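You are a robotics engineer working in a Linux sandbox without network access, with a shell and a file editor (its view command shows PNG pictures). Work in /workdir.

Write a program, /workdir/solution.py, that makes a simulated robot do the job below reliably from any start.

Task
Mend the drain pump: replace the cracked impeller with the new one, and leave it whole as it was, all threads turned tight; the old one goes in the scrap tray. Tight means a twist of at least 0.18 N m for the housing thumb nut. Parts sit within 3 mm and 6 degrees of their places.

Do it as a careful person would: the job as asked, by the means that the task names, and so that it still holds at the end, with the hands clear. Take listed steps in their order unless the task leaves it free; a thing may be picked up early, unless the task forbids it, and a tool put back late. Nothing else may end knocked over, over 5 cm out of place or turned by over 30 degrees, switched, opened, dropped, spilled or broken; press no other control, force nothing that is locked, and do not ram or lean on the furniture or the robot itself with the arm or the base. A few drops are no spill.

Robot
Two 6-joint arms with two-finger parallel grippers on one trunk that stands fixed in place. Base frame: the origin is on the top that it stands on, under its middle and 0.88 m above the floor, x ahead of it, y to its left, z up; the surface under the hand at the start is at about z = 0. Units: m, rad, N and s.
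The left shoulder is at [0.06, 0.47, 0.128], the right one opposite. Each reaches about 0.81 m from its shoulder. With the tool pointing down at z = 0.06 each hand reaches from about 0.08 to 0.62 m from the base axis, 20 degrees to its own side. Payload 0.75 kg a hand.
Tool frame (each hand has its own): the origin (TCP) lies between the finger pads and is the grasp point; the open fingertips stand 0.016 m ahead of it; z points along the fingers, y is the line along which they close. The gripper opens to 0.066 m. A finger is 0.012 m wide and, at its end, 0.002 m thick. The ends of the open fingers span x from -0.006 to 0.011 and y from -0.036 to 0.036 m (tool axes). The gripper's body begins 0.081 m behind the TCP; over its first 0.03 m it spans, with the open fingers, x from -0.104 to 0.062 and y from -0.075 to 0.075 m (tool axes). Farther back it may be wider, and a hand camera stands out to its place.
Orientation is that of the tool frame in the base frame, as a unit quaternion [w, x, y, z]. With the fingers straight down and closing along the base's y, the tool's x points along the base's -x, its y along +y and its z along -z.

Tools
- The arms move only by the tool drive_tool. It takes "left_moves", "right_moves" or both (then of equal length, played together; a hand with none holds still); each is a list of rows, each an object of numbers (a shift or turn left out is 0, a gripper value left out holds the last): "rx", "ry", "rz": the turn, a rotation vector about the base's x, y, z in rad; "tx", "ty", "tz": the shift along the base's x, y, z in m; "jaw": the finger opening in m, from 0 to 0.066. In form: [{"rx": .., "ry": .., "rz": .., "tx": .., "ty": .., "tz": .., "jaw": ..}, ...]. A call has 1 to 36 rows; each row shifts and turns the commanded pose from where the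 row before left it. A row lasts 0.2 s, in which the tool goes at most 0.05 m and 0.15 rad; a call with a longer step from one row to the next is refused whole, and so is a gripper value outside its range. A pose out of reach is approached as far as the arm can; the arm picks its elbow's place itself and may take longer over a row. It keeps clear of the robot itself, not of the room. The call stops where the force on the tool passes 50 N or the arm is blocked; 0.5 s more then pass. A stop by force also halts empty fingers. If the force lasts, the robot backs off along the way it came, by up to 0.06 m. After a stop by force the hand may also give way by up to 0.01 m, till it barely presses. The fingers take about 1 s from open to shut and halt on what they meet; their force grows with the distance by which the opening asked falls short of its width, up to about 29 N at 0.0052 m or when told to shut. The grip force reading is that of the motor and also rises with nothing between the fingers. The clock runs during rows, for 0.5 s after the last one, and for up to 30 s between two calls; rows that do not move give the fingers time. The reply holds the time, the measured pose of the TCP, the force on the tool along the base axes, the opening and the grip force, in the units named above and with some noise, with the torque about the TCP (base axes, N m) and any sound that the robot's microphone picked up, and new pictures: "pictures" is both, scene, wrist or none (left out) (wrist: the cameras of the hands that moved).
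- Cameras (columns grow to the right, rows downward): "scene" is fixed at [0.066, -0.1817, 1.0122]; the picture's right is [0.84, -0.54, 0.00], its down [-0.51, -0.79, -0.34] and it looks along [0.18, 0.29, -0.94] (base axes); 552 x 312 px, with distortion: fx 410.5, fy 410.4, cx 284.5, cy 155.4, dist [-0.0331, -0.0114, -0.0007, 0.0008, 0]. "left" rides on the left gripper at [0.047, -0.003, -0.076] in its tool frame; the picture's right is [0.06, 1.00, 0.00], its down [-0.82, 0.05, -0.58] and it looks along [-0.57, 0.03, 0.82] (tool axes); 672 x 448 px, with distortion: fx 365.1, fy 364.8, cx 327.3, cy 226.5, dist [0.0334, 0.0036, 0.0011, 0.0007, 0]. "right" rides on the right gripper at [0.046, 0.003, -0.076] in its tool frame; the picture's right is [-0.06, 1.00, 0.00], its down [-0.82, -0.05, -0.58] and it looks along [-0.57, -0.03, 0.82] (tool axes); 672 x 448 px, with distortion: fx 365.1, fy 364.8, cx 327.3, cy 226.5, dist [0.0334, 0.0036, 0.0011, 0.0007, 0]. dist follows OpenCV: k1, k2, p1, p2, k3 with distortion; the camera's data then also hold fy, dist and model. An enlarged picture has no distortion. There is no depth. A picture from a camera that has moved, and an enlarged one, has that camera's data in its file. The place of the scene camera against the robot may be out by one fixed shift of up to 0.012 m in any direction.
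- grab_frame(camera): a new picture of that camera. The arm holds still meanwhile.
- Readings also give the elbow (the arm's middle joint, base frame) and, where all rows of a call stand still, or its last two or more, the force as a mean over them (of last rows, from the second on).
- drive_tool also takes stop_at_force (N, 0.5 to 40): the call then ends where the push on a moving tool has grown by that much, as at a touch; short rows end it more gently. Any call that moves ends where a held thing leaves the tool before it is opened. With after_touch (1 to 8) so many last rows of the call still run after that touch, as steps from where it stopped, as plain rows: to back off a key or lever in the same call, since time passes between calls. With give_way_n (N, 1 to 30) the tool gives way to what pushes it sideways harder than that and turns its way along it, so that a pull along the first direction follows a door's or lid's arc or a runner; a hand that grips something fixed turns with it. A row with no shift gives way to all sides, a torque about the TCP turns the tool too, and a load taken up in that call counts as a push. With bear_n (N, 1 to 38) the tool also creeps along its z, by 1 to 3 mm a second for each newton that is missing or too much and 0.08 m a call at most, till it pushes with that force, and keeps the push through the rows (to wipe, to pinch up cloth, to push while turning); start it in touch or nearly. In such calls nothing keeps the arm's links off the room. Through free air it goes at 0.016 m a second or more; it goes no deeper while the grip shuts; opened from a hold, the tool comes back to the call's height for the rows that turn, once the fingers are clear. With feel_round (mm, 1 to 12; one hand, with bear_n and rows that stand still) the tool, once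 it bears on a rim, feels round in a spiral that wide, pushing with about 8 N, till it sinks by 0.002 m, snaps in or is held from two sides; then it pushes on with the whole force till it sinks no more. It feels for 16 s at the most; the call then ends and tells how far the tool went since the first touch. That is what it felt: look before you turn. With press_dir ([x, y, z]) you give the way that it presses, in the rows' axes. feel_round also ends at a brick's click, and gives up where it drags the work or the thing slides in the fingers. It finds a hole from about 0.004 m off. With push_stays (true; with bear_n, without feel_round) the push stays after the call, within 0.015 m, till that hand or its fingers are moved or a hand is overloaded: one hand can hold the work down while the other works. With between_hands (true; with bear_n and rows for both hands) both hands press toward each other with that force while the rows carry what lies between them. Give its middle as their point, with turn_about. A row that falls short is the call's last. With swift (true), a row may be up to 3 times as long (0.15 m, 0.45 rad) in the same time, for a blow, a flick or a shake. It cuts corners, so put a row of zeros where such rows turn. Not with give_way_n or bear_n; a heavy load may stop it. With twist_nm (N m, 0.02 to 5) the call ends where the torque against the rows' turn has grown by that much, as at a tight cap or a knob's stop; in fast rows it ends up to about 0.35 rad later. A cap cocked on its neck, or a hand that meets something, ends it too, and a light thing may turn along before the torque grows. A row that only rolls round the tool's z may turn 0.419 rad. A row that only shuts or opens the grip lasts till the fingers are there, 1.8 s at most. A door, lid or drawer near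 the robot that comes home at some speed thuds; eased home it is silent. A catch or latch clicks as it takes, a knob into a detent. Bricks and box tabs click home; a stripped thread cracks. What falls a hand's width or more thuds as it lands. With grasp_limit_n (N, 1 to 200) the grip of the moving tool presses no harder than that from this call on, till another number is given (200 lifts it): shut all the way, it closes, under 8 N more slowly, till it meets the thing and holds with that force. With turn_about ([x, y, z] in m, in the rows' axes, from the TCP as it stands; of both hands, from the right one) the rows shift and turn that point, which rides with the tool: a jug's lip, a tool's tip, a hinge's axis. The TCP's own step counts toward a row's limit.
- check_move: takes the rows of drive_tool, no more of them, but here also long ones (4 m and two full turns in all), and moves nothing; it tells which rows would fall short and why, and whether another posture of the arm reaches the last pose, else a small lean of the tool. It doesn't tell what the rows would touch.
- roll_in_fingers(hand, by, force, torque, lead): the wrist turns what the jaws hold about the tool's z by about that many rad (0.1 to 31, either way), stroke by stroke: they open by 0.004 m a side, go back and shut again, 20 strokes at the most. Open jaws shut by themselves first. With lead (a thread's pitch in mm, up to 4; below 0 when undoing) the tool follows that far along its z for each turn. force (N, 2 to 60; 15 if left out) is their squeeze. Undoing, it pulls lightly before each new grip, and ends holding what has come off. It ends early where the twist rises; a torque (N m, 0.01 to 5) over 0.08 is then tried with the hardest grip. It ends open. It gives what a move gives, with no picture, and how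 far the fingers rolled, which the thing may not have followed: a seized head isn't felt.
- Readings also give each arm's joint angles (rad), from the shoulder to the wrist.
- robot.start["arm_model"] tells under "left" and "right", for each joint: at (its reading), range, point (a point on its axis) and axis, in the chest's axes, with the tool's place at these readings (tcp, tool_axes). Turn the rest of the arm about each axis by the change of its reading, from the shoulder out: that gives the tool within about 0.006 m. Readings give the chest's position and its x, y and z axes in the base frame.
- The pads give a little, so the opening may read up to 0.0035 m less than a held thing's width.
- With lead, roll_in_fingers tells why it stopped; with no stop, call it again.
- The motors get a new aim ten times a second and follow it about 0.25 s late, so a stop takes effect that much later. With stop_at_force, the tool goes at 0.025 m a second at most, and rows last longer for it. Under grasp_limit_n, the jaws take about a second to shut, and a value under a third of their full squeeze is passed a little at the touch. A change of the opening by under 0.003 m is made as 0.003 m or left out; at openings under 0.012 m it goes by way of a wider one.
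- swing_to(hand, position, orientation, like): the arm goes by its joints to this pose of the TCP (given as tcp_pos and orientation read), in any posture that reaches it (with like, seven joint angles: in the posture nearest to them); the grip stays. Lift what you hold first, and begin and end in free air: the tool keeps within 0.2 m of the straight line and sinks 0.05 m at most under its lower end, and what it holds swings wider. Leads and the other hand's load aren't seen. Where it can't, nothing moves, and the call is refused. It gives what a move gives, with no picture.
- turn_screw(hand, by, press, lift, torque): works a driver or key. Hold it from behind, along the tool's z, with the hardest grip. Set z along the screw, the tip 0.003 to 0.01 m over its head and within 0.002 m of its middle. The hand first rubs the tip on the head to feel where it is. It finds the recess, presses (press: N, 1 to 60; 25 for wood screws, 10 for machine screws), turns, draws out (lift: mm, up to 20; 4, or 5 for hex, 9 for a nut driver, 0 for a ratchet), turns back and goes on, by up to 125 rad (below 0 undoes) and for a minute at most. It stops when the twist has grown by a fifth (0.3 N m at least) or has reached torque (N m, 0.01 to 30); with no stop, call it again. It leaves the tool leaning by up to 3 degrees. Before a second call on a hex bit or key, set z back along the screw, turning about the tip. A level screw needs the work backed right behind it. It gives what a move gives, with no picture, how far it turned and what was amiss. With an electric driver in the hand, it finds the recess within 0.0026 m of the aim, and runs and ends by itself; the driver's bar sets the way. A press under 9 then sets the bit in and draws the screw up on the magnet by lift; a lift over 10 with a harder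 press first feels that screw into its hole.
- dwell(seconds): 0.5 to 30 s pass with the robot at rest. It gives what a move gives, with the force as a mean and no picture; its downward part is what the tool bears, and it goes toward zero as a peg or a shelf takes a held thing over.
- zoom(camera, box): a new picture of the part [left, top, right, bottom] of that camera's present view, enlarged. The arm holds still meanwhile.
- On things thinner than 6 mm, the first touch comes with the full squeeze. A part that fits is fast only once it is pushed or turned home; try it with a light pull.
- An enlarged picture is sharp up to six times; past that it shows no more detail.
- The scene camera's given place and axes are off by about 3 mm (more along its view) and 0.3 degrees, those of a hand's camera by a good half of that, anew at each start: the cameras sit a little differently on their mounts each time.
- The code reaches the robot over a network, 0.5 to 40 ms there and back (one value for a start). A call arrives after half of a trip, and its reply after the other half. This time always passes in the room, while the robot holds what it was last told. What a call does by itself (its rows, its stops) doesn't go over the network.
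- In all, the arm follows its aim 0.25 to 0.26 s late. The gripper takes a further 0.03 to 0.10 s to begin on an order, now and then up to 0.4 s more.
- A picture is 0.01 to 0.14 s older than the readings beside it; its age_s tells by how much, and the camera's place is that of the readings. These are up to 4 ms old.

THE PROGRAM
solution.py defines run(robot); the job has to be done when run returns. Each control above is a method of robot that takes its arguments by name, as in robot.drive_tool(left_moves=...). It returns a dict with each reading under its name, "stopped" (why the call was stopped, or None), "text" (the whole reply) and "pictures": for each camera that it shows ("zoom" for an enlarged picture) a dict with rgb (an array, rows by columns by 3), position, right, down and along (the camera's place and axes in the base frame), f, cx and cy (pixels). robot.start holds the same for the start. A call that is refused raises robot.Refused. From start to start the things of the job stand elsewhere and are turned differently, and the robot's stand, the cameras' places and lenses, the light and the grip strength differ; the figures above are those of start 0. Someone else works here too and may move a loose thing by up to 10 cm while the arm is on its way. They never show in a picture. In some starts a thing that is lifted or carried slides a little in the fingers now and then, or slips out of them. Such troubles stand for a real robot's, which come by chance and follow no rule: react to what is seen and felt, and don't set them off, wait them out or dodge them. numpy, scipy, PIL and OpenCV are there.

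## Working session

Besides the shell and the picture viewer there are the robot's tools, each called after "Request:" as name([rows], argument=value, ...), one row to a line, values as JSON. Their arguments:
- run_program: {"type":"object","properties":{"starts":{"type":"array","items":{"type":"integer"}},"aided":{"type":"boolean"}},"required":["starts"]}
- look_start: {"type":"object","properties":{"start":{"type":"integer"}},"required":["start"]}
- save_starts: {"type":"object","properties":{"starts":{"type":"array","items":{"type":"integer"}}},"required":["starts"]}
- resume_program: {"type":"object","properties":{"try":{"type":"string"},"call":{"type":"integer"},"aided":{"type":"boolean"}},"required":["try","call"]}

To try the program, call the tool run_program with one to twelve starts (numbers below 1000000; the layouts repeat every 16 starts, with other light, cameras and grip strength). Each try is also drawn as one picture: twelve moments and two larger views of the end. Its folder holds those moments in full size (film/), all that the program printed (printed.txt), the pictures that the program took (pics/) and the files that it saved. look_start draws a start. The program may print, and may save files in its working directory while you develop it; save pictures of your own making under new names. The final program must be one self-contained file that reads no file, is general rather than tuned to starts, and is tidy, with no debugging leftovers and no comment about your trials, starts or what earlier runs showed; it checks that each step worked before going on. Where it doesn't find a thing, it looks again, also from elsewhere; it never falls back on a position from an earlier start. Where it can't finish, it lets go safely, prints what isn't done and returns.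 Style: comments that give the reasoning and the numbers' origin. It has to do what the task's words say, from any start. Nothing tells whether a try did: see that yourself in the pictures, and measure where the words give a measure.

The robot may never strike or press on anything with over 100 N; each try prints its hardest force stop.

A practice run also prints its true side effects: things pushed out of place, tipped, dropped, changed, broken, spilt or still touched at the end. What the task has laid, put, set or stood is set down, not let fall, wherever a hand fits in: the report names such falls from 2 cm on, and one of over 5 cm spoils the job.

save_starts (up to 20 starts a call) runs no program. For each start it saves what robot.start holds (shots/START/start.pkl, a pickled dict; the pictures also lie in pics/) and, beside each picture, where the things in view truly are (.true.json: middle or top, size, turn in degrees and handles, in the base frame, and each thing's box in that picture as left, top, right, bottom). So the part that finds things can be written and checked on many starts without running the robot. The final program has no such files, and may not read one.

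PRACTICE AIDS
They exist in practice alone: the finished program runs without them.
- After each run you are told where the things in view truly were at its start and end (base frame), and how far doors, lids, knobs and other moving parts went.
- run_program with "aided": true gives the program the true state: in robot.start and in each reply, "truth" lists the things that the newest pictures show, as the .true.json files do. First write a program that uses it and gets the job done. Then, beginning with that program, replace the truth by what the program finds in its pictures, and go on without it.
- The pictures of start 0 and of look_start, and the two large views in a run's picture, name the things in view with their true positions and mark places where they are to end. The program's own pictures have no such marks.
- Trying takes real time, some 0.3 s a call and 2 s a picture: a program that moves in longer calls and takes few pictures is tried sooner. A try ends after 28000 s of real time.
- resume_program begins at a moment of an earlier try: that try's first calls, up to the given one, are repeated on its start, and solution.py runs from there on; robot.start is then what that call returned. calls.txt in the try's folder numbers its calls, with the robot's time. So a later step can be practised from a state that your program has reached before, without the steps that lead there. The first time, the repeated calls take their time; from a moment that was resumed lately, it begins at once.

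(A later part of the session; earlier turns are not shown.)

```bash
cd /workdir && wc -l src/* && cat src/a_head.py src/b_shapes.py src/c_vision.py
```

```text
   84 src/a_head.py
  134 src/b_shapes.py
  200 src/c_vision.py
  300 src/d_arm.py
  244 src/e_bench.py
  373 src/f_job.py
 1335 total
"""Mend the drain pump: swap the cracked impeller for the new one and close the pump again.

The order of work: undo both thumb nuts, lift off the housing, pull the cracked impeller and lay it
in the scrap tray, push the new one home, put the housing back, and turn both nuts tight.

The hands lie some millimetres and degrees from where they are read, while the impeller and the
housing have about 1 mm of play on their pins. So all close work is steered by the hand cameras:
outline models of the parts are fitted to the edges in a picture, which places the hand against the
pump, and a part in the hand, to about 0.3 mm. No colours are used, as each camera has its own cast.

Poses are 4 x 4 matrices in the base frame. Lengths are in m, except in the shape models (mm).
"""
import copy
import itertools

import cv2
import numpy as np
from numpy.linalg import inv, norm
from scipy.optimize import least_squares
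from scipy.spatial.transform import Rotation

MM = 0.001
DEG = np.pi / 180
UP = np.array([0.0, 0.0, 1.0])


class Setback(Exception):
    """A step did not work out; it is worth another try."""


class GiveUp(Exception):
    """The job cannot be finished."""


# ---------------------------------------------------------------------------------------- poses

def pose(rotation, position):
    T = np.eye(4)
    T[:3, :3], T[:3, 3] = rotation, position
    return T


def shift(x=0.0, y=0.0, z=0.0):
    return pose(np.eye(3), (x, y, z))


def turn(x=0.0, y=0.0, z=0.0):
    """The rotation with this rotation vector."""
    return pose(cv2.Rodrigues(np.array([x, y, z], float))[0], 0)


def apply(T, points):
    return np.asarray(points) @ T[:3, :3].T + T[:3, 3]


def between(A, B):
    """The shift and the rotation vector, along the base axes, that lead from A to B."""
    return np.r_[B[:3, 3] - A[:3, 3], Rotation.from_matrix(B[:3, :3] @ A[:3, :3].T).as_rotvec()]


def moved(T, step):
    """The inverse of between: moved(A, between(A, B)) is B."""
    return pose((turn(*step[3:]) @ T)[:3, :3], T[:3, 3] + step[:3])


def unit(vectors):
    return vectors / (norm(vectors, axis=-1, keepdims=True) + 1e-12)


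def heading(vector):
    return np.arctan2(vector[1], vector[0])


def tilt(T):
    return np.arccos(np.clip(T[2, 2], -1, 1))


def upright(T):
    return shift(*T[:3, 3]) @ turn(z=heading(T[:3, 0]))


DOWN = turn(y=np.pi)  # fingers down, closing along y; the hand's camera then looks toward +x


# --------------------------------------------------------------------------------------- shapes

class Prism:
    """A prism over an anticlockwise polygon, given in mm. A shape model is a list of prisms.

    show names the edges that can be seen in pictures: t(op), b(ottom), s(ides). A solid prism is
    convex and hides what lies behind it. With rounding, it is the core of a body that is so much
    larger all round and whose edges show only against the background.
    """

    def __init__(self, corners, z0, z1, show="tbs", solid=True, rounding=0.0):
        ring = np.c_[corners, np.zeros(len(corners))] * MM
        low, high = z0 * MM * UP, z1 * MM * UP
        faces = unit(np.cross(np.roll(ring, -1, 0) - ring, UP))
        samples = []
        for a, b, face, last in zip(ring, np.roll(ring, -1, 0), faces, np.roll(faces, 1, 0)):
            edges = {"t": (a + high, b + high, UP), "b": (a + low, b + low, -UP),
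                     "s": (a + low, a + high, last)}
            for start, end, other in (edges[kind] for kind in show):
                count = int(np.ceil(norm(end - start) / (2 * MM)))
                sharp = not rounding and face @ other < 0.5
                samples += [np.r_[start + (end - start) * (k + 0.5) / count, unit(end - start),
                                  face, other, sharp] for k in range(count)]
        samples = np.array(samples).reshape(-1, 13)
        self.points, self.sharp, self.rounding = samples[:, :3], samples[:, 12] > 0, rounding * MM
        self.vectors = samples[:, 3:12].reshape(-1, 3, 3)  # along the edge; its two faces' normals
        self.solid = solid
        ring = ring[::max(1, len(ring) // 16)]  # 16 sides are enough for hiding things
        self.hull = np.vstack([ring + low, ring + high])
        self.normals = np.vstack([unit(np.cross(np.roll(ring, -1, 0) - ring, UP)), -UP, UP])
        self.anchors = np.vstack([ring, low, high])

    def placed(self, T):
        other = copy.copy(self)
        other.points, other.hull, other.anchors = (
            apply(T, p) for p in (self.points, self.hull, self.anchors))
        other.vectors, other.normals = (v @ T[:3, :3].T for v in (self.vectors, self.normals))
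        return other

    def edges(self, eye):
        """Points on the edges that face the eye, and the edges' directions there."""
        sight = eye - self.points
        facing = (np.einsum("ijk,ik->ij", self.vectors[:, 1:], sight) > 0).sum(1)
        seen = (facing == 1) | (facing == 2) & self.sharp
        points, vectors = self.points[seen], self.vectors[seen]
        if self.rounding:
            out = unit(np.cross(sight[seen], vectors[:, 0]))
            side = np.sign((out * vectors[:, 1:].sum(1)).sum(1, keepdims=True))
            points = points + self.rounding * side * out
        return points, vectors[:, 0]

    def heights(self, points):
        """How far each point lies outside each face."""
        return points @ self.normals.T - (self.normals * self.anchors).sum(1)

    def hides(self, points, eye):
        """Which of the points' lines of sight pass more than 0.3 mm deep through this prism."""
        room = -self.heights(points) - 0.3 * MM
        rate = (eye - points) @ self.normals.T + 1e-15
        crossing = room / rate
        return np.where(rate < 0, crossing, 0).max(1) < np.where(rate > 0, crossing, 1).min(1)


def cylinder(radius, z0, z1, show="tbs", solid=True):
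    angles = np.linspace(0, 2 * np.pi, max(16, int(3.2 * radius)), endpoint=False)
    return Prism(radius * np.c_[np.cos(angles), np.sin(angles)], z0, z1, show, solid)


def box(x0, x1, y0, y1, z0, z1, show="tbs", solid=True, rounding=0.0):
    r = rounding
    corners = [(x0 + r, y0 + r), (x1 - r, y0 + r), (x1 - r, y1 - r), (x0 + r, y1 - r)]
    return Prism(corners, z0 + r, z1 - r, show, solid, rounding)


def rounded(x, y, radius):
    """The corners of a rectangle that reaches to x and y each way and is rounded off."""
    angles = np.arange(11.25, 360, 22.5) * DEG
    circle = np.c_[np.cos(angles), np.sin(angles)]
    return radius * circle + np.sign(circle) * (x - radius, y - radius)


def knurl():
    """A thumb nut's rim of 18 trapezoid teeth."""
    angles = (20 * np.arange(18)[:, None] + [-7, -3, 3, 7]).ravel() * DEG
    radii = np.tile([12.05, 13.25, 13.25, 12.05], 18)
    return Prism(np.c_[radii * np.cos(angles), radii * np.sin(angles)], 4, 14, "tb", solid=False)


def placed(T, model):
    return [prism.placed(T) for prism in model]


def outline(model, T, eye, thin=1):
    """The visible edge points of a model at pose T (each thin-th), with the edges' directions."""
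    eye = apply(inv(T), eye)
    points, along = (np.vstack(x)[::thin] for x in zip(*(prism.edges(eye) for prism in model)))
    for prism in model:
        if prism.solid:
            seen = ~prism.hides(points, eye)
            points, along = points[seen], along[seen]
    return apply(T, points), along @ T[:3, :3].T


# The sizes are measured from close pictures of the parts. The pump's frame has its origin where the
# shaft meets the top of the motor's plate; the studs lie along y and the outlet points along -x.
# Each loose part has its origin in the middle of its underside.
BOARD_DROP, TABLE_DROP = 82 * MM, 94 * MM  # from the plate down to the work board and to the table
STUD_Y, STUD_TOP, SHAFT_TOP = 47 * MM, 17 * MM, 21.5 * MM
MOTOR = [
    box(-55, 55, -75, 75, -82, -64, "ts", rounding=2),  # foot
    box(-26, 54, -34, 34, -68, -25, ""),  # core and coil
    box(-38, 38, -58, 58, -7, 0, rounding=2),  # plate
    cylinder(26.3, 0, 3.4, "t"), cylinder(26.9, 0, 2.4, "t"),  # boss and its sealing ring
    cylinder(2.9, 7, 20.5, "ts"), cylinder(5.5, 5, 7),  # shaft and its washer
    Prism([(-29, -34), (-29, -26.7), (-36.4, -30.3)], 0, 0, "t", solid=False),  # painted arrow
    *(cylinder(2.9, 0, 15.8).placed(shift(y=y)) for y in (STUD_Y, -STUD_Y)),
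]
HOUSING = [
    cylinder(31, 0, 35.6), box(-10, 10, -57, 57, 0, 6.8),  # body and ears
    *(cylinder(3.6, 0, 6.8, solid=False, show="tb").placed(shift(y=y)) for y in (STUD_Y, -STUD_Y)),
    cylinder(16, 35.6, 54, "bs"), cylinder(16.9, 55, 57, "s"),  # neck and its bead
    cylinder(16, 50, 61.8, "t"), cylinder(13, 50, 61.8, "t", solid=False),  # its rim
    box(-26, -10, -29, -10, 9, 29, ""),  # root of the outlet
    *placed(shift(0, -18.6 * MM, 19 * MM) @ turn(y=-np.pi / 2),  # outlet
            [cylinder(10, 30, 63, "s"), cylinder(10, 0, 71.6, "t"),
             cylinder(7.8, 60, 71.6, "t", solid=False)]),
]
NUT = [knurl(), cylinder(12.2, 4, 14, ""), cylinder(13.2, 4, 14, "s", solid=False),
       cylinder(8, 0, 4, "bs"), cylinder(3.36, 0, 14, "tb", solid=False)]  # collar and hole
IMPELLER = [cylinder(21.1, 0, 1.3), cylinder(6.55, 1.3, 22.4, "ts"),  # disc, hub and six vanes
            *(box(5, 20.6, -0.96, 0.96, 1.3, 11.7, "ts").placed(turn(z=(30 + 60 * k) * DEG))
              for k in range(6))]
TRAY = [Prism(rounded(50, 60, 10), 23, 25, "t"), Prism(rounded(47.3, 57.3, 7.3), 4, 25, "t", False),
        Prism(rounded(47.5, 57.5, 8), 2, 20, "b", False, rounding=2)]
# --------------------------------------------------------------------------------------- vision

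GOOD_FIT = 0.52  # a right fit finds edges under 0.65 to 0.95 of an outline, a wrong one under 0.4


class View:
    """A picture without distortion, with the pose T of its camera and a mask of usable pixels."""

    def __init__(self, picture):
        self.f = np.array([picture["f"], picture.get("fy", picture["f"])])
        self.middle = np.array([picture["cx"], picture["cy"]])
        rgb = np.ascontiguousarray(picture["rgb"])
        if picture.get("dist") is not None:
            K = np.vstack([np.c_[np.diag(self.f), self.middle], UP])
            maps = cv2.initUndistortRectifyMap(K, np.array(picture["dist"], float), None, K,
                                               rgb.shape[1::-1], cv2.CV_32FC1)
            rgb = cv2.remap(rgb, *maps, cv2.INTER_CUBIC, borderMode=cv2.BORDER_REPLICATE)
        axes = np.array([picture["right"], picture["down"], picture["along"]]).T
        self.T = pose(Rotation.from_matrix(axes).as_matrix(), picture["position"])
        self.size = np.array(rgb.shape[1::-1])
        # The square root gives edges in the shade about the weight of those in the light.
        self.image = cv2.GaussianBlur(16 * np.sqrt(rgb.astype(np.float32) + 4), (0, 0), 0.7)
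        self.mask = np.zeros(rgb.shape[:2], np.uint8)
        self.mask[8:-8, 14:-14] = 1  # undistorting smears the border
        self.responses = {}

    def pixels(self, points):
        local = (np.asarray(points) - self.T[:3, 3]) @ self.T[:3, :3]
        return local[..., :2] / np.maximum(local[..., 2:], 5 * MM) * self.f + self.middle

    def scale(self, point):
        """Pixels per metre at this point."""
        return self.f[0] / max((point - self.T[:3, 3]) @ self.T[:3, 2], 0.02)

    def at_height(self, pixel, z):
        ray = self.T[:3, :3] @ np.r_[(pixel - self.middle) / self.f, 1]
        return self.T[:3, 3] + ray * (z - self.T[2, 3]) / ray[2]

    def usable(self, pixels):
        column, row = np.clip(pixels, 0, self.size - 1).astype(int).T
        return self.mask[row, column] > 0

    def plain(self, pixels):
        """For each pixel, whether all round it is in view, and whether no edge runs there.

        Grain and soft shadows change a picture by less than 10 within 7 pixels.
        """
        smooth = cv2.GaussianBlur(self.image, (0, 0), 1.5)
        contrast = cv2.morphologyEx(smooth, cv2.MORPH_GRADIENT, np.ones((7, 7))).max(2)
        column, row = np.clip(pixels, 0, self.size - 1).astype(int).transpose(2, 0, 1)
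        return cv2.erode(self.mask, np.ones((15, 15)))[row, column] > 0, contrast[row, column] < 10

    def cover(self, points):
        """Leave out the convex body with these corners, and 4 pixels round it."""
        hull = cv2.convexHull(self.pixels(points).round().astype(np.int32))
        cv2.fillPoly(self.mask, [hull], 0)
        cv2.polylines(self.mask, [hull], True, 0, 8)
        self.responses = {}

    def across(self, points, along):
        """The pixels of edge points, and the directions across the edges in the picture."""
        pixels = self.pixels(points)
        tangent = unit(self.pixels(points + 0.1 * MM * along) - pixels)
        return pixels, tangent[:, ::-1] * [-1, 1]

    def nearest_edges(self, pixels, across, span):
        """For each pixel, the offset of the best edge within span, and its strength (0: none)."""
        offsets = np.arange(-span - 1, span + 1.1, 0.5)
        lines = pixels[:, None] + offsets[:, None] * across[:, None]
        profile = 0
        for side in (-1.5, 0, 1.5):  # three lines side by side even out the grain
            x, y = (lines + side * across[:, None, ::-1] * [1, -1]).astype(np.float32).T
            profile = profile + cv2.remap(self.image, x.T, y.T, cv2.INTER_LINEAR,
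                                          borderMode=cv2.BORDER_REPLICATE) / 3
        slope = np.sqrt(((profile[:, 2:] - profile[:, :-2]) ** 2).mean(2))
        before, here, after, offsets = slope[:, :-2], slope[:, 1:-1], slope[:, 2:], offsets[2:-2]
        peak = (here > before) & (here >= after) & (here > 2)  # grain stays under 2 a pixel
        merit = peak * np.sqrt(here) * np.exp(-(offsets / span) ** 2)
        best = np.arange(len(pixels)), merit.argmax(1)
        a, b, c = before[best], here[best], after[best]
        vertex = np.clip(0.5 * (a - c) / (a - 2 * b + c - 1e-9), -0.5, 0.5)
        return offsets[best[1]] + 0.5 * vertex, b * peak[best]

    def response(self, shrink):
        """How clearly an edge runs across each of 8 directions, in a picture so many times smaller."""
        if not self.responses:
            smooth = cv2.GaussianBlur(self.image, (0, 0), 0.7)
            dx, dy = (cv2.Sobel(smooth, -1, k, 1 - k, scale=1 / 8) for k in (1, 0))
            slopes = np.array([np.sqrt(((dx * np.cos(a) + dy * np.sin(a)) ** 2).mean(2))
                               for a in np.arange(8) * np.pi / 8], np.float32)
            slopes /= slopes.max(0) + 4  # so that strong edges do not drown faint ones
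            self.responses[0] = (slopes - np.roll(slopes, 4, 0)) * self.mask
        if shrink not in self.responses:
            self.responses[shrink] = np.array([cv2.GaussianBlur(r, (0, 0), shrink)[::shrink, ::shrink]
                                               for r in self.responses[0]])
        return self.responses[shrink]


def search(view, model, guesses, span, grain):
    """Slide each guessed pose by up to span, at its height, to where its outline meets most edges.

    grain is how far the outline may lie off the edges. Returns (merit, pose) pairs, best first.
    """
    found = []
    for T in guesses:
        scale = view.scale(T[:3, 3])
        shrink = max(1, round(grain * scale))
        reach = int(np.ceil(span * scale / shrink))
        pixels, across = view.across(*outline(model, T, view.T[:3, 3], thin=2))
        seen = (abs(pixels - view.size / 2) < view.size / 2 + reach * shrink).all(1)
        if seen.sum() < 20:
            continue
        column, row = (pixels[seen] / shrink).round().astype(int).T + reach + 1
        direction = (heading(across[seen].T) * 8 / np.pi).round().astype(int) % 8
        padded = np.pad(view.response(shrink), [(0, 0)] + [(2 * reach + 1, 2 * reach + 2)] * 2)
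        windows = np.lib.stride_tricks.sliding_window_view(padded, (2 * reach + 1,) * 2, (1, 2))
        merit = sum(windows[index] for index in zip(direction, row, column)) / len(pixels)
        slide = (np.array(np.unravel_index(merit.argmax(), merit.shape))[::-1] - reach) * shrink
        place = view.at_height(view.pixels(T[:3, 3]) + slide, T[2, 3])
        found.append((merit.max() * np.hypot(1.5, shrink), pose(T[:3, :3], place)))
    return sorted(found, key=lambda entry: -entry[0])


def refine(view, model, T, flat, spans):
    """Pull a model's outline onto the nearest edges by robust Gauss-Newton steps."""
    free = [0, 1, 5] if flat else list(range(6))
    damping = np.diag(np.array([1e3] * 3 + [10] * 3)[free])
    for span in spans:
        points, along = outline(model, T, view.T[:3, 3])
        pixels, across = view.across(points, along)
        seen = view.usable(pixels)
        if seen.sum() < 7 * len(free):
            return 0.0, T
        local, pixels, across = apply(inv(T), points[seen]), pixels[seen], across[seen]
        offset, strength = view.nearest_edges(pixels, across, span)
        edges = pixels + offset[:, None] * across
        rates = np.array([((view.pixels(points[seen] + 1e-6 * axis) - pixels) * across).sum(1)
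                          for axis in np.eye(3)]).T / 1e-6
        J = np.c_[rates, np.cross(points[seen] - T[:3, 3], rates)][:, free]
        for _ in range(5):
            miss = ((edges - view.pixels(apply(T, local))) * across).sum(1)
            weighted = J.T * (strength / (strength + 6) / (1 + (4 * miss / span) ** 2))
            step = np.zeros(6)
            step[free] = np.linalg.solve(weighted @ J + damping, weighted @ miss)
            T = moved(T, step)
    return np.mean((abs(miss) < 1) & (strength > 0)), T


def fit(view, model, guesses, flat=False):
    """The best fit near the guessed poses: the share of the outline that lies on edges, and the pose.

    With flat, height and tilt stay as guessed.
    """
    fits = [refine(view, model, T, flat, (8, 6, 4, 3, 2, 2)) for T in guesses]
    for a, b, c in () if flat else ((1, 1, 1), (-1, -1, 1), (1, -1, -1), (-1, 1, -1)):
        # An outline can catch on a neighbouring edge, so shake it by 1% in depth and 1.5 degrees.
        T = max(fits, key=lambda entry: entry[0])[1]
        shake = np.r_[0.01 * c * (T[:3, 3] - view.T[:3, 3]), 0.02 * a, 0.02 * b, 0]
        fits.append(refine(view, model, moved(T, shake), flat, (6, 4, 3, 2, 2)))
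    return max(fits, key=lambda entry: entry[0])


# One finger in the tool frame with the grip shut (mm): three of its edges, and its corners.
FINGER_EDGES = MM * np.array([[(-0.6, 0, 16.3), (-17.3, 4.6, -30)],
                              [(-0.6, -0.1, 16.3), (9.1, -0.1, 16.3)],
                              [(9.1, 2.5, 16.3), (18.6, 21.8, -30)]])
FINGER_HULLS = [MM * np.array(corners) for corners in (
    [(-0.6, 0, 16.3), (9.1, 0, 16.3), (9.1, 2.5, 16.3), (22.7, 30, -50), (-33.5, 9, -75)],
    [(22.7, 30, -50), (30, 60, -60), (-30, 60, -75), (-33.5, 9, -75)])]


def on_fingers(points, opening):
    """These points of the finger model, on each of the two fingers."""
    return [(points + [0, opening / 2, 0]) * [1, side, 1] for side in (1, -1)]


def find_mount(view, mount, opening):
    """Correct a camera's pose on its hand, which is up to 4 mm off, by where it sees the fingers."""
    ends = np.vstack(on_fingers(FINGER_EDGES, opening))
    points = np.linspace(ends[:, 0], ends[:, 1], 18)[1:-1].reshape(-1, 3)
    along = np.tile(unit(ends[:, 1] - ends[:, 0]), (16, 1))

    def seen_after(step):
        view.T = moved(mount, step)
        return view.across(points, along)

    def misses(step, edges, across):
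        return np.r_[((edges - seen_after(step)[0]) * across).sum(1), 300 * step]

    grid = itertools.product(*(np.linspace(-4 * MM, 4 * MM, count) for count in (9, 11, 5)))
    step = max((np.r_[offset, 0, 0, 0] for offset in grid),
               key=lambda s: np.minimum(view.nearest_edges(*seen_after(s), 2)[1], 25).mean())
    for span in (8, 4, 2):
        pixels, across = seen_after(step)
        offset, strength = view.nearest_edges(pixels, across, span)
        found = pixels + offset[:, None] * across, across * (strength > 6)[:, None]
        step = least_squares(misses, step, args=found, loss="soft_l1", f_scale=0.5, x_scale=MM).x
    return moved(mount, step)
```

```bash
cd /workdir && cat src/d_arm.py src/e_bench.py
```

```text
# ----------------------------------------------------------------------------------------- arms

JOINTS = [0, 1, 3, 4, 5, 6]  # of the seven joint readings, the third is not used
# Shoulder and elbow stick, then slip by 1 to 4 mm at the hand; the wrist joints hardly do. So the
# last millimetres are made by the wrist alone, with the shoulder's lift if the height is off.
WRIST, WRIST_AND_LIFT = [3, 4, 5], [1, 3, 4, 5]
# How far (rad) the command leads each joint while it creeps forward (first row) and backward, with
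# the hand 0.37 m from the shoulder, and the change per metre of reach. Each move corrects these.
LEAD = np.array([[4, 3, 0, 1, -6, 6], [-4, -18, -19, -1, -7, -4]]) / 1000
LEAD_PER_REACH = np.array([[0, -25, 0, 0, 0, 0], [0, -95, -25, 0, 0, 0]]) / 1000
ROW_KEYS = ("tx", "ty", "tz", "rx", "ry", "rz")
WIDE_OPEN = 0.066


class Arm:
    """One arm with its gripper and camera. Its moves aim at true poses, not at read ones."""

    def __init__(self, robot, name):
        self.robot, self.name, self.side = robot, name, 1 if name == "left" else -1
        model = robot.start["arm_model"][name]
        self.axes = unit(np.array(model["axis"], float)[JOINTS])
        self.pivots, self.zero, self.limits = (
            np.array(model[key], float)[JOINTS] for key in ("point", "at", "range"))
        self.tool = pose(Rotation.from_matrix(np.array(model["tool_axes"]).T).as_matrix(), model["tcp"])
        chest = robot.start["chest position"]
        self.pivots, self.tool = self.pivots + chest, shift(*chest) @ self.tool
        self.error = np.zeros(6)  # from the read pose to the true one; see correction
        self.error_at_pump = self.error  # the last error measured on the closed pump
        self.held, self.hold = None, np.eye(4)  # the part in the fingers; its pose in the tool frame
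        self.rest = None  # a pose of the hand in which that part can be set down
        self.lead, self.sounds, self.still = LEAD.copy(), "", True
        self.read(robot.start)
        self.command = self.q + self.leads(self.q).mean(0)  # the joint angles the motors aim at
        self.lens = View(robot.start["pictures"][name])
        self.mount = find_mount(self.lens, inv(self.reading) @ self.lens.T, self.opening)

    # Kinematics

    def forward(self, q):
        """The tool's pose and its Jacobian at these joint angles."""
        T, axes, pivots = np.eye(4), [], []
        for axis, pivot, angle in zip(self.axes, self.pivots, q - self.zero):
            axes.append(T[:3, :3] @ axis)
            pivots.append(apply(T, pivot))
            T = T @ shift(*pivot) @ turn(*axis * angle) @ shift(*-pivot)
        T = T @ self.tool
        return T, np.c_[np.cross(axes, T[:3, 3] - np.array(pivots)), axes].T

    def solve(self, target, q):
        """The joint angles for a read pose, in the posture of q."""
        for _ in range(40):
            T, J = self.forward(q)
            step = np.linalg.solve(J, between(T, target))
            q = q + step * min(1, 0.3 / (abs(step[:5]).max() + 1e-12))
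            if abs(step).max() < 1e-5:
                break
        return np.r_[q[:5], (q[5] + np.pi) % (2 * np.pi) - np.pi]

    def stretch(self, target):
        """The distance from the shoulder to the wrist, which is 0.2 m behind the TCP."""
        return norm(apply(self.as_read(target), -0.2 * UP) - self.pivots[1])

    def reaches(self, target):
        """Whether the arm works well there: elbow bent (straight, it spans 0.606 m), no joint at a stop."""
        if self.stretch(target) > 0.590:
            return False
        goal = self.as_read(target)
        q = self.solve(goal, self.q)
        return (norm(between(self.forward(q)[0], goal)) < MM
                and (q > self.limits[:, 0] + 0.05).all() and (q < self.limits[:, 1] - 0.05).all())

    def drawn_in(self, target):
        """The pose, moved toward the shoulder at its height as far as is needed to reach it."""
        inward = unit(self.pivots[1, :2] - target[:2, 3])
        for _ in range(200):
            if self.stretch(target) > 0.597:
                target = shift(*inward * MM) @ target
        return target

    # True and read poses

    def correction(self, T):
        """The reading's error near T. Its rotation arises in the arm, so it swings round with it."""
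        swing = turn(z=heading(T[:3, 3] - self.pivots[1]))
        return np.r_[self.error[:3], apply(swing, self.error[3:])]

    def as_read(self, target):
        return moved(target, -self.correction(target))

    @property
    def pose(self):
        return moved(self.reading, self.correction(self.reading))

    def is_at(self, true_pose):
        step = between(self.reading, true_pose)
        swing = turn(z=-heading(true_pose[:3, 3] - self.pivots[1]))
        self.error = np.r_[step[:3], apply(swing, step[3:])]

    def off(self, target):
        """What is left of the way to a pose of the hand, measured at the underside of what it holds."""
        return between(self.pose @ self.hold, target @ self.hold)

    # Motion

    def read(self, reply):
        w, x, y, z = reply[self.name + "_orientation"]
        self.reading = pose(Rotation.from_quat([x, y, z, w]).as_matrix(), reply[self.name + "_tcp_pos"])
        # The pose is read more finely than the joints are.
        self.q = self.solve(self.reading, np.array(reply[self.name + "_joint angles"])[JOINTS])
        self.opening = reply[self.name + "_gripper_width"]
        self.push, self.twist = reply[self.name + "_ft_force"][2], reply[self.name + "_wrist_torque"][2]
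        self.sounds += " ".join(line for line in reply["text"].splitlines() if line.startswith("heard"))

    def leads(self, q):
        reach = norm(self.forward(q)[0][:2, 3] - self.pivots[1, :2])
        return self.lead + LEAD_PER_REACH * (reach - 0.37)

    def rows_to(self, command, pace=0.03, spin=0.13, ease=False):
        """Rows that take the motors' aim to these joint angles, the TCP along a straight line."""
        start, first, last = self.command, self.forward(self.command)[0], self.forward(command)[0]
        line = last[:3, 3] - first[:3, 3]
        way = [self.forward(q)[0] for q in np.linspace(start, command, 5)]
        angle = 4 * max(norm(between(A, B)[3:]) for A, B in zip(way, way[1:]))
        count = int(max(norm(line) / pace, angle / spin)) + 1
        shares = np.cumsum([1] * (count - 1) + ([0.6, 0.3, 0.1] if ease else [1])) / count
        rows, T = [], first
        for share in shares:
            rotation = self.forward(start + share * (command - start))[0][:3, :3]
            # The robot rounds rows to four places; do the same, so as not to lose track of its aim.
            step = between(T, pose(rotation, first[:3, 3] + share * line)).round(4)
            rows.append(dict(zip(ROW_KEYS, step.tolist())))
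            T = moved(T, step)
        self.command = self.solve(T, command)
        return rows

    def drive(self, rows):
        self.still = False
        for first in range(0, len(rows), 36):
            reply = self.robot.drive_tool(**{self.name + "_moves": rows[first:first + 36]})
            self.read(reply)
            if reply["stopped"]:
                self.command = self.q + self.leads(self.q).mean(0)
                self.settle()  # fingers that have lost their hold shut meanwhile
                raise Setback(f"a stop ({reply['stopped']})")
            self.check_hold()

    def settle(self):
        """Wait until hand and fingers stand still: a joint can creep on by 2 mm after a move."""
        for _ in range(8):
            if not self.still:
                before = np.r_[self.reading[:3, 3], self.opening / 2]
                self.read(self.robot.dwell(seconds=0.5))
                self.still = abs(np.r_[self.reading[:3, 3], self.opening / 2] - before).max() < 0.35 * MM
        self.check_hold()

    def check_hold(self):
        part = self.held
        if part and self.opening < part.width - 8 * MM:
            part.lost = True
            self.forget_held()
            raise Setback(f"the {part.name} slipped out")

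    def go(self, target, joints=None, pace=0.03, jaw=None, touching=False):
        """Move to a true pose in one go, leading each joint by what its friction takes.

        With joints, only these move, and the tilt that comes of it is let be.
        """
        goal = self.as_read(self.drawn_in(target))
        before, J = self.q, self.forward(self.q)[1]
        if joints is None:
            way = between(self.reading, goal)
            q = self.solve(goal, before)
            first, last = (np.linalg.solve(j, way) for j in (J, self.forward(q)[1]))
            first[5] = last[5] = q[5] - before[5]  # the roll may take the long way round
        else:
            way = between(self.reading @ self.hold, goal @ self.hold)
            J[:3] += np.cross(J[3:].T, self.reading[:3, :3] @ self.hold[:3, 3]).T
            kept = [0, 1, 5] if joints == WRIST else [0, 1, 2, 5]
            first = last = np.zeros(6)
            last[joints] = np.linalg.solve(J[np.ix_(kept, joints)], way[kept])
            q = before + last

        def led(angles, motion):
            forward, backward = self.leads(angles)
            return angles + (forward + backward + (forward - backward) * np.clip(motion / 0.002, -1, 1)) / 2

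        rows = self.rows_to(led(before, first))
        rows += self.rows_to(led(q, last), pace, ease=abs(q - before).max() > 0.02)
        if jaw and not self.held:
            rows[0]["jaw"] = jaw
        self.drive(rows)
        if not touching:
            self.settle()
            gain = np.where(abs(self.q - before) < 0.002, 0.7, 0.4)  # more for a joint that stuck
            share = np.where([last > 0, last < 0], 1, 0.2) * (abs(last) > 0.003)
            share[:, 3:5] = 1  # these two have next to no play, so both directions are as one
            self.lead += gain * share * np.clip(q - self.q, -0.01, 0.01)

    def steer(self, aim, tolerance, tries=8):
        """Move until the hand is within tolerance of the pose that aim() gives after each move."""
        target = aim()
        for _ in range(tries):
            off = abs(self.off(target))
            sideways, level = norm(off[:2]), norm(off[3:5]) < 1.5 * DEG
            at_height = off[2] < max(tolerance, 1.5 * MM)
            if sideways < tolerance and at_height and level and off[5] < 15 * tolerance:
                return
            if sideways > 4 * MM or off[2] > 5 * MM or not level:
                self.go(target)
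            else:
                self.go(target, WRIST if at_height else WRIST_AND_LIFT)
            target = aim()
        if norm(self.off(target)[:3]) > 4 * MM + tolerance:
            raise Setback("the hand does not get to its place")

    def lower(self, target, joints=None):
        """Sink toward a pose in short steps. Tells whether something stopped the hand above it.

        Friction alone can hold up a short step, or read as a push; a touch does both.
        """
        step = 3 * MM
        for _ in range(40):
            left = -self.off(target)[2]
            if left < MM:
                return False
            self.go(shift(z=left - step) @ target, joints, pace=3 * MM, touching=True)
            stuck = left + self.off(target)[2] < 0.2 * step
            if stuck and step > 3 * MM and (self.push > 7 or step > 10 * MM):
                return True
            step = step + 2 * MM if stuck else 3 * MM
        return True

    def pull(self, limit):
        """Raise the hand by 25 mm, off any pin. Give up where it trails its aim by limit (1 mm is 1 N)."""
        start = self.pose
        for rise in np.arange(6 * MM, 25 * MM + limit, 6 * MM):
            self.go(shift(z=rise) @ start, pace=4 * MM, touching=True)
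            risen = self.pose[2, 3] - start[2, 3]
            if risen > 22 * MM:
                return True
            if rise - risen > limit:
                break
        self.go(start, touching=True)
        return False

    def slack(self):
        """Rows that take the strain off the joints, so that the hand neither creeps nor lunges."""
        return self.rows_to(self.q + self.leads(self.q).mean(0))

    def roll_to(self, angle):
        """Rows that roll the last joint to this angle; a pure roll may go at 0.419 rad a row."""
        angle = np.clip(angle, *self.limits[5] * 0.995)
        return self.rows_to(np.r_[self.command[:5], angle], spin=0.4)

    def mean_twist(self):
        """The torque about the vertical, from four readings: one alone has 0.03 N m of noise."""
        readings = [self.twist]
        for _ in range(3):
            self.read(self.robot.dwell(seconds=0.5))
            readings.append(self.twist)
        return np.mean(readings)

    # Gripper and camera

    def grip(self, part):
        self.drive(self.slack() + [{"jaw": 0.0}, {}])
        if abs(self.opening - part.width) > 3.5 * MM:
            self.drive([{"jaw": part.width + 12 * MM}])
            raise Setback(f"the fingers did not close on the {part.name}")
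        self.held, self.hold = part, inv(self.pose) @ part.pose

    def release(self):
        self.drive(self.slack())
        if self.held:
            self.forget_held()
        self.drive([{"jaw": min(self.opening + 12 * MM, WIDE_OPEN)}, {}])

    def forget_held(self):
        self.held.pose = self.pose @ self.hold
        self.held, self.hold = None, np.eye(4)

    def look(self, at=None, width=None):
        """A picture from the hand, without the fingers; enlarged to this width round a point, if given."""
        self.settle()
        if at is None:
            view = View(self.robot.grab_frame(camera=self.name)["pictures"][self.name])
        else:
            lens = self.lens
            lens.T = self.pose @ self.mount
            half = lens.size / 2 * np.clip(max(width, 0.075) * lens.scale(at) / lens.size[0], 1 / 6, 0.9)
            middle = np.clip(lens.pixels(at), half, lens.size - 1 - half)
            corners = np.r_[middle - half, middle + half].round().astype(int).tolist()
            view = View(self.robot.zoom(camera=self.name, box=corners)["pictures"]["zoom"])
        view.T = self.pose @ self.mount
        for hull in FINGER_HULLS:
            for corners in on_fingers(hull, self.opening):
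                view.cover(apply(self.pose, corners))
        return view


# ---------------------------------------------------------------------------------------- bench

TIPS = np.array([3, 0, 16.3]) * MM  # the middle of the fingers' ends in the tool frame
CELL = 5 * MM
CELLS = np.stack(np.mgrid[0.10:0.55:CELL, -0.44:0.52:CELL], -1)  # the bench within the arms' reach


def hand_at(point, yaw=0.0, lean=0.0):
    """The hand's pose with the fingertips at a point and the camera looking toward yaw."""
    return shift(*point) @ turn(z=yaw) @ turn(y=lean) @ DOWN @ shift(*-TIPS)


def wrapped(angle, period=2 * np.pi):
    return (angle + period / 2) % period - period / 2


class Part:
    """A thing of the job, which looks the same after each turn by period (degrees).

    A part of the pump has a seat in the pump's frame. It is gripped with the fingertips so high over
    its underside (tips), the opening then reads width, and at the pump the hand looks toward facing.
    """

    def __init__(self, name, model, period, seat=None, tips=None, width=None, facing=None):
        self.name, self.model, self.period = name, model, period * DEG
        self.seat, self.tips, self.width, self.facing = seat, tips, width, facing
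        self.corners = np.vstack([prism.hull for prism in model])
        self.radius = norm(self.corners[:, :2], axis=1).max()
        self.pose = None  # where it was last seen
        self.fitted = self.lost = False  # whether it is on the pump; whether it has left its pose

    def middle(self, T):
        return apply(T, (self.corners.min(0) + self.corners.max(0)) / 2)

    def turns(self, grain):
        """Turns about its axis through one period, in steps that move its rim by about grain."""
        count = int(np.ceil(self.period * self.radius / grain))
        return [turn(z=wrapped(self.period * k / count, self.period)) for k in range(count)]


class Bench:
    """The two arms, and what they have seen of the things on the bench."""

    def __init__(self, robot):
        self.arms = self.left, self.right = Arm(robot, "left"), Arm(robot, "right")
        self.busy = self.right  # the arm that is over the bench
        # The fingers pass between a nut and the housing only while they close along the pump's x;
        # from the outer side, the camera has the whole pump in view. The housing is held so that
        # both of its ears and, past them, two opposite corners of the plate are in view.
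        self.nuts = [Part(f"{name} thumb nut", NUT, 20, shift(0, side * STUD_Y, 7 * MM),
                          6 * MM, 24 * MM, -side * 90 * DEG)
                     for name, side in (("left", 1), ("right", -1))]
        self.housing = Part("housing", HOUSING, 360, np.eye(4), 42 * MM, 31 * MM, 18 * DEG)
        self.old, self.new = (Part(f"{name} impeller", IMPELLER, 60, shift(z=7 * MM), 16 * MM, 12 * MM)
                              for name in ("cracked", "new"))
        self.parts = [*self.nuts, self.housing, self.old, self.new]
        for part in self.parts:
            part.fitted = part is not self.new
        self.pump, self.tray = Part("pump", self.pump_model(), 360), Part("scrap tray", TRAY, 180)
        self.board = 0.008  # the height of the work board, to 0.01 m until the pump is found
        self.bare = np.zeros(CELLS.shape[:2], bool)

    def pump_model(self):
        """The pump as it stands. Nuts and impellers turn, so they only hide what is behind them."""
        model = MOTOR + HOUSING * self.housing.fitted
        return model + [cylinder(part.radius / MM + 0.5, 0, 21, "").placed(part.seat)
                        for part in self.parts if part.fitted and part is not self.housing]

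    def on_pump(self, part, T):
        """Whether a part at this pose is on its pin, high or low."""
        local = inv(self.pump.pose @ part.seat) @ T
        return norm(local[:2, 3]) < 5 * MM and abs(local[2, 3]) < 20 * MM

    def pump_hand(self, arm, part, T, lean=0.0):
        facing = -arm.side * 90 * DEG if part.facing is None else part.facing
        return hand_at(T[:3, 3] + part.tips * UP, heading(self.pump.pose[:, 0]) + facing, lean)

    # Moving about

    def rise(self, arm):
        """Go straight up to where the hand and its load clear the pump, which is 0.144 m high."""
        missing = self.board + 0.19 - arm.pose[2, 3]
        if missing > 0.07:  # far out, the arm has to draw in as it rises; not so near the bench
            arm.go(shift(z=0.05) @ arm.pose)
            missing = self.board + 0.19 - arm.pose[2, 3]
        if missing > 5 * MM:
            arm.go(shift(z=missing) @ arm.pose)

    def withdraw(self, arm):
        self.rise(arm)
        arm.go(hand_at((0.27, 0.38 * arm.side, 0.22)))

    def travel(self, arm, target, jaw=None):
        """Go to a pose over the top of all things, once the other arm has made way."""
        if self.busy is not arm:
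            self.withdraw(self.busy)
            self.busy = arm
        way = between(arm.pose, target)
        if norm(way[:2]) > 15 * MM or norm(way[3:]) > 25 * DEG:
            self.rise(arm)
            if target[2, 3] < self.board + 0.18:
                arm.go(shift(z=self.board + 0.19 - target[2, 3]) @ target, jaw=jaw)
        arm.go(target, jaw=jaw)

    # Looking

    def sight_pump(self, arm):
        """Learn the hand's true pose from how it sees the pump.

        Past a held housing, only the plate's corners show. They tell neither height nor tilt.
        """
        view, model, flat = arm.look(), self.pump_model(), arm.held is self.housing
        for prism in arm.held.model if arm.held else []:
            view.cover(apply(arm.pose @ arm.hold, prism.hull))
        guesses = [self.pump.pose @ turn(z=yaw * DEG) for yaw in range(-6, 7, 2)]
        guesses = [T for _, T in search(view, model, guesses, (10 if flat else 25) * MM, MM)[:2]]
        score, T = fit(view, model, [self.pump.pose] + guesses, flat)
        if score < GOOD_FIT:
            self.pump.lost = True
            raise Setback("the pump is not clearly seen")
        arm.is_at(self.pump.pose @ inv(T) @ arm.pose)
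        if self.housing.fitted:
            arm.error_at_pump = arm.error

    def recognise(self, arm, part, guesses, span, either_way=False):
        """Look closely for a part within span of the guessed poses, and note its pose if it is there.

        The pump and the housing fit nearly as well end for end; either_way compares the two fits.
        """
        view = arm.look(part.middle(guesses[0]), 3 * (part.radius + span))
        grain = part.radius / 25
        guesses = [T @ spin for T in guesses for spin in part.turns(3 * grain)
                   if abs(heading(spin[:, 0])) < 31 * DEG]
        guesses = [T for _, T in search(view, part.model, guesses, span, grain)[:6]]
        score, T = fit(view, part.model, guesses) if guesses else (0, None)
        if score < GOOD_FIT or abs((T - guesses[0])[2, 3]) > 0.04:  # or a likeness of another size
            return False
        if view.usable(view.pixels(outline(part.model, T, view.T[:3, 3])[0])).mean() < 0.35:
            return False  # a sliver of outline fits almost anywhere
        if either_way:
            rival, turned = fit(view, part.model, [T @ turn(z=np.pi)])
            T = turned if rival > score else T
        part.pose, part.lost = T, False
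        return True

    def look_round(self, near):
        """Yield an arm and its view from each of the places that overlook the bench, nearest first."""
        places = [(0.12, 0.06), (0.13, 0.20), (0.18, 0.33), (0.13, -0.12), (0.16, -0.27),
                  (0.29, 0.08), (0.29, 0.20), (0.30, 0.33), (0.28, -0.08), (0.28, -0.24)]
        # The clear part of a view, between the fingers, lies about 0.1 m ahead of the hand.
        for x, y in sorted(places, key=lambda place: norm(near[:2] - place - (0.1, 0))):
            arm = self.left if y > 0 else self.right
            self.travel(arm, hand_at((x, y, 0.26)), WIDE_OPEN)
            view = arm.look()
            seen, plain = view.plain(view.pixels(np.insert(CELLS, 2, self.board, axis=2)))
            self.bare[seen] = plain[seen]
            yield arm, view

    def candidates(self, view, part):
        """The four places in a view that look most like a part."""
        grain = max(part.radius / 20, MM)
        anchors = [shift(x, y, self.board - part.corners[:, 2].min())
                   for x, y in CELLS[8::16, 8::16].reshape(-1, 2)]  # over 8 cm, the outline changes little
        if part.lost and part in self.parts:  # it may have fallen on the motor's plate
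            anchors += [self.pump.pose @ shift(y=y) for y in (-0.03, 0.03)]
        guesses = [T @ spin for T in anchors for spin in part.turns(5 * grain)]
        guesses = [T for _, T in search(view, part.model, guesses, 45 * MM, grain)[:40]]
        places = []
        for _, T in search(view, part.model, guesses, 10 * MM, grain / 2):
            if T[0, 3] < CELLS[-1, 0, 0] and all(norm((T - U)[:2, 3]) > part.radius for U in places):
                places.append(T)
        return places[:4]

    def confirm(self, arm, part):
        """Whether what was just seen is neither a like thing that is known, nor a picture on the leaflet.

        A picture stands nearer or farther than its size suggests, so it shifts as the hand moves.
        """
        x, y, _ = place = part.pose[:3, 3]
        part.lost = True
        alike = [self.pump] if part is self.tray else [
            twin for twin in self.parts if twin.model is part.model and twin is not part]
        if any(norm((other.pose[:3, 3] - place)[:2]) < 1.3 * part.radius for other in alike):
            return False
        self.travel(arm, hand_at((min(x - 0.04, 0.44), y, self.board + 0.18)))
        return self.recognise(arm, part, [part.pose], 20 * MM, either_way=part.period > np.pi)

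    def find(self, part, near):
        """Search the bench for a thing. Returns the arm that then has it in view."""
        for arm, view in self.look_round(np.asarray(near)):
            for T in self.candidates(view, part):
                # A small part may hang over the board's edge, tilted by up to 30 degrees.
                tilts = [turn(0.45 * np.cos(a), 0.45 * np.sin(a)) for a in np.arange(8) * np.pi / 4]
                guesses = [T] + [T @ R for R in tilts if part.radius < 30 * MM]
                if self.recognise(arm, part, guesses, 15 * MM) and self.confirm(arm, part):
                    return arm
        raise GiveUp(f"the {part.name} is nowhere to be seen")

    def find_again(self, part):
        """Find a thing that has been moved or dropped. A part may have stayed on its pin."""
        before, arm, part.lost = part.pose, self.busy, True
        if part is self.pump:
            part.model = self.pump_model()
            self.find(part, before[:3, 3])
            # The bare motor looks the same end for end, so take the lesser of the two turns.
            yaw = wrapped(heading(part.pose[:, 0]) - heading(before[:, 0]), np.pi)
            part.pose = moved(before, np.r_[(part.pose - before)[:2, 3], 0, 0, 0, yaw])
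            for other in self.parts:
                if other.fitted and other.pose is not None:
                    other.pose = part.pose @ inv(before) @ other.pose
            return
        seat = self.pump.pose @ part.seat
        if norm((before - seat)[:2, 3]) < 0.03:
            self.travel(arm, shift(z=0.05) @ self.pump_hand(arm, part, seat), WIDE_OPEN)
            self.recognise(arm, part, [shift(z=z * MM) @ seat for z in (0, 8, 16)], 15 * MM)
        part.fitted = not part.lost and self.on_pump(part, part.pose)
        if part.lost:
            self.find(part, before[:3, 3])

    def find_pump(self):
        """Place the pump in the base frame, from two sightings 0.17 m apart.

        The hand's read position is good to a few millimetres, its read orientation is not. So the
        pump's heading is taken from the line between the two positions.
        """
        self.find(self.pump, near=(0.2, 0.05))
        self.pump.pose = upright(self.pump.pose)
        seen, read = [], []
        for point, yaw in (((-0.09, -0.03, 0.12), 20 * DEG), ((0, 0.11, 0.12), -90 * DEG)):
            self.travel(self.left, self.pump.pose @ hand_at(point, yaw))
            self.sight_pump(self.left)
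            hand = inv(self.pump.pose) @ self.left.pose
            seen.append(hand[:3, 3])
            read.append(self.left.reading[:3, 3])
        yaw = heading(read[1] - read[0]) - heading(seen[1] - seen[0])
        self.pump.pose = shift(*np.mean(read, 0)) @ turn(z=yaw) @ shift(*-np.mean(seen, 0))
        self.left.is_at(self.pump.pose @ hand)
        self.board = self.pump.pose[2, 3] - BOARD_DROP
        self.travel(self.right, self.pump.pose @ hand_at((-0.02, -0.12, 0.12), 80 * DEG))
        self.sight_pump(self.right)
        for part in self.parts:
            if part.fitted:
                part.pose = self.pump.pose @ part.seat
```

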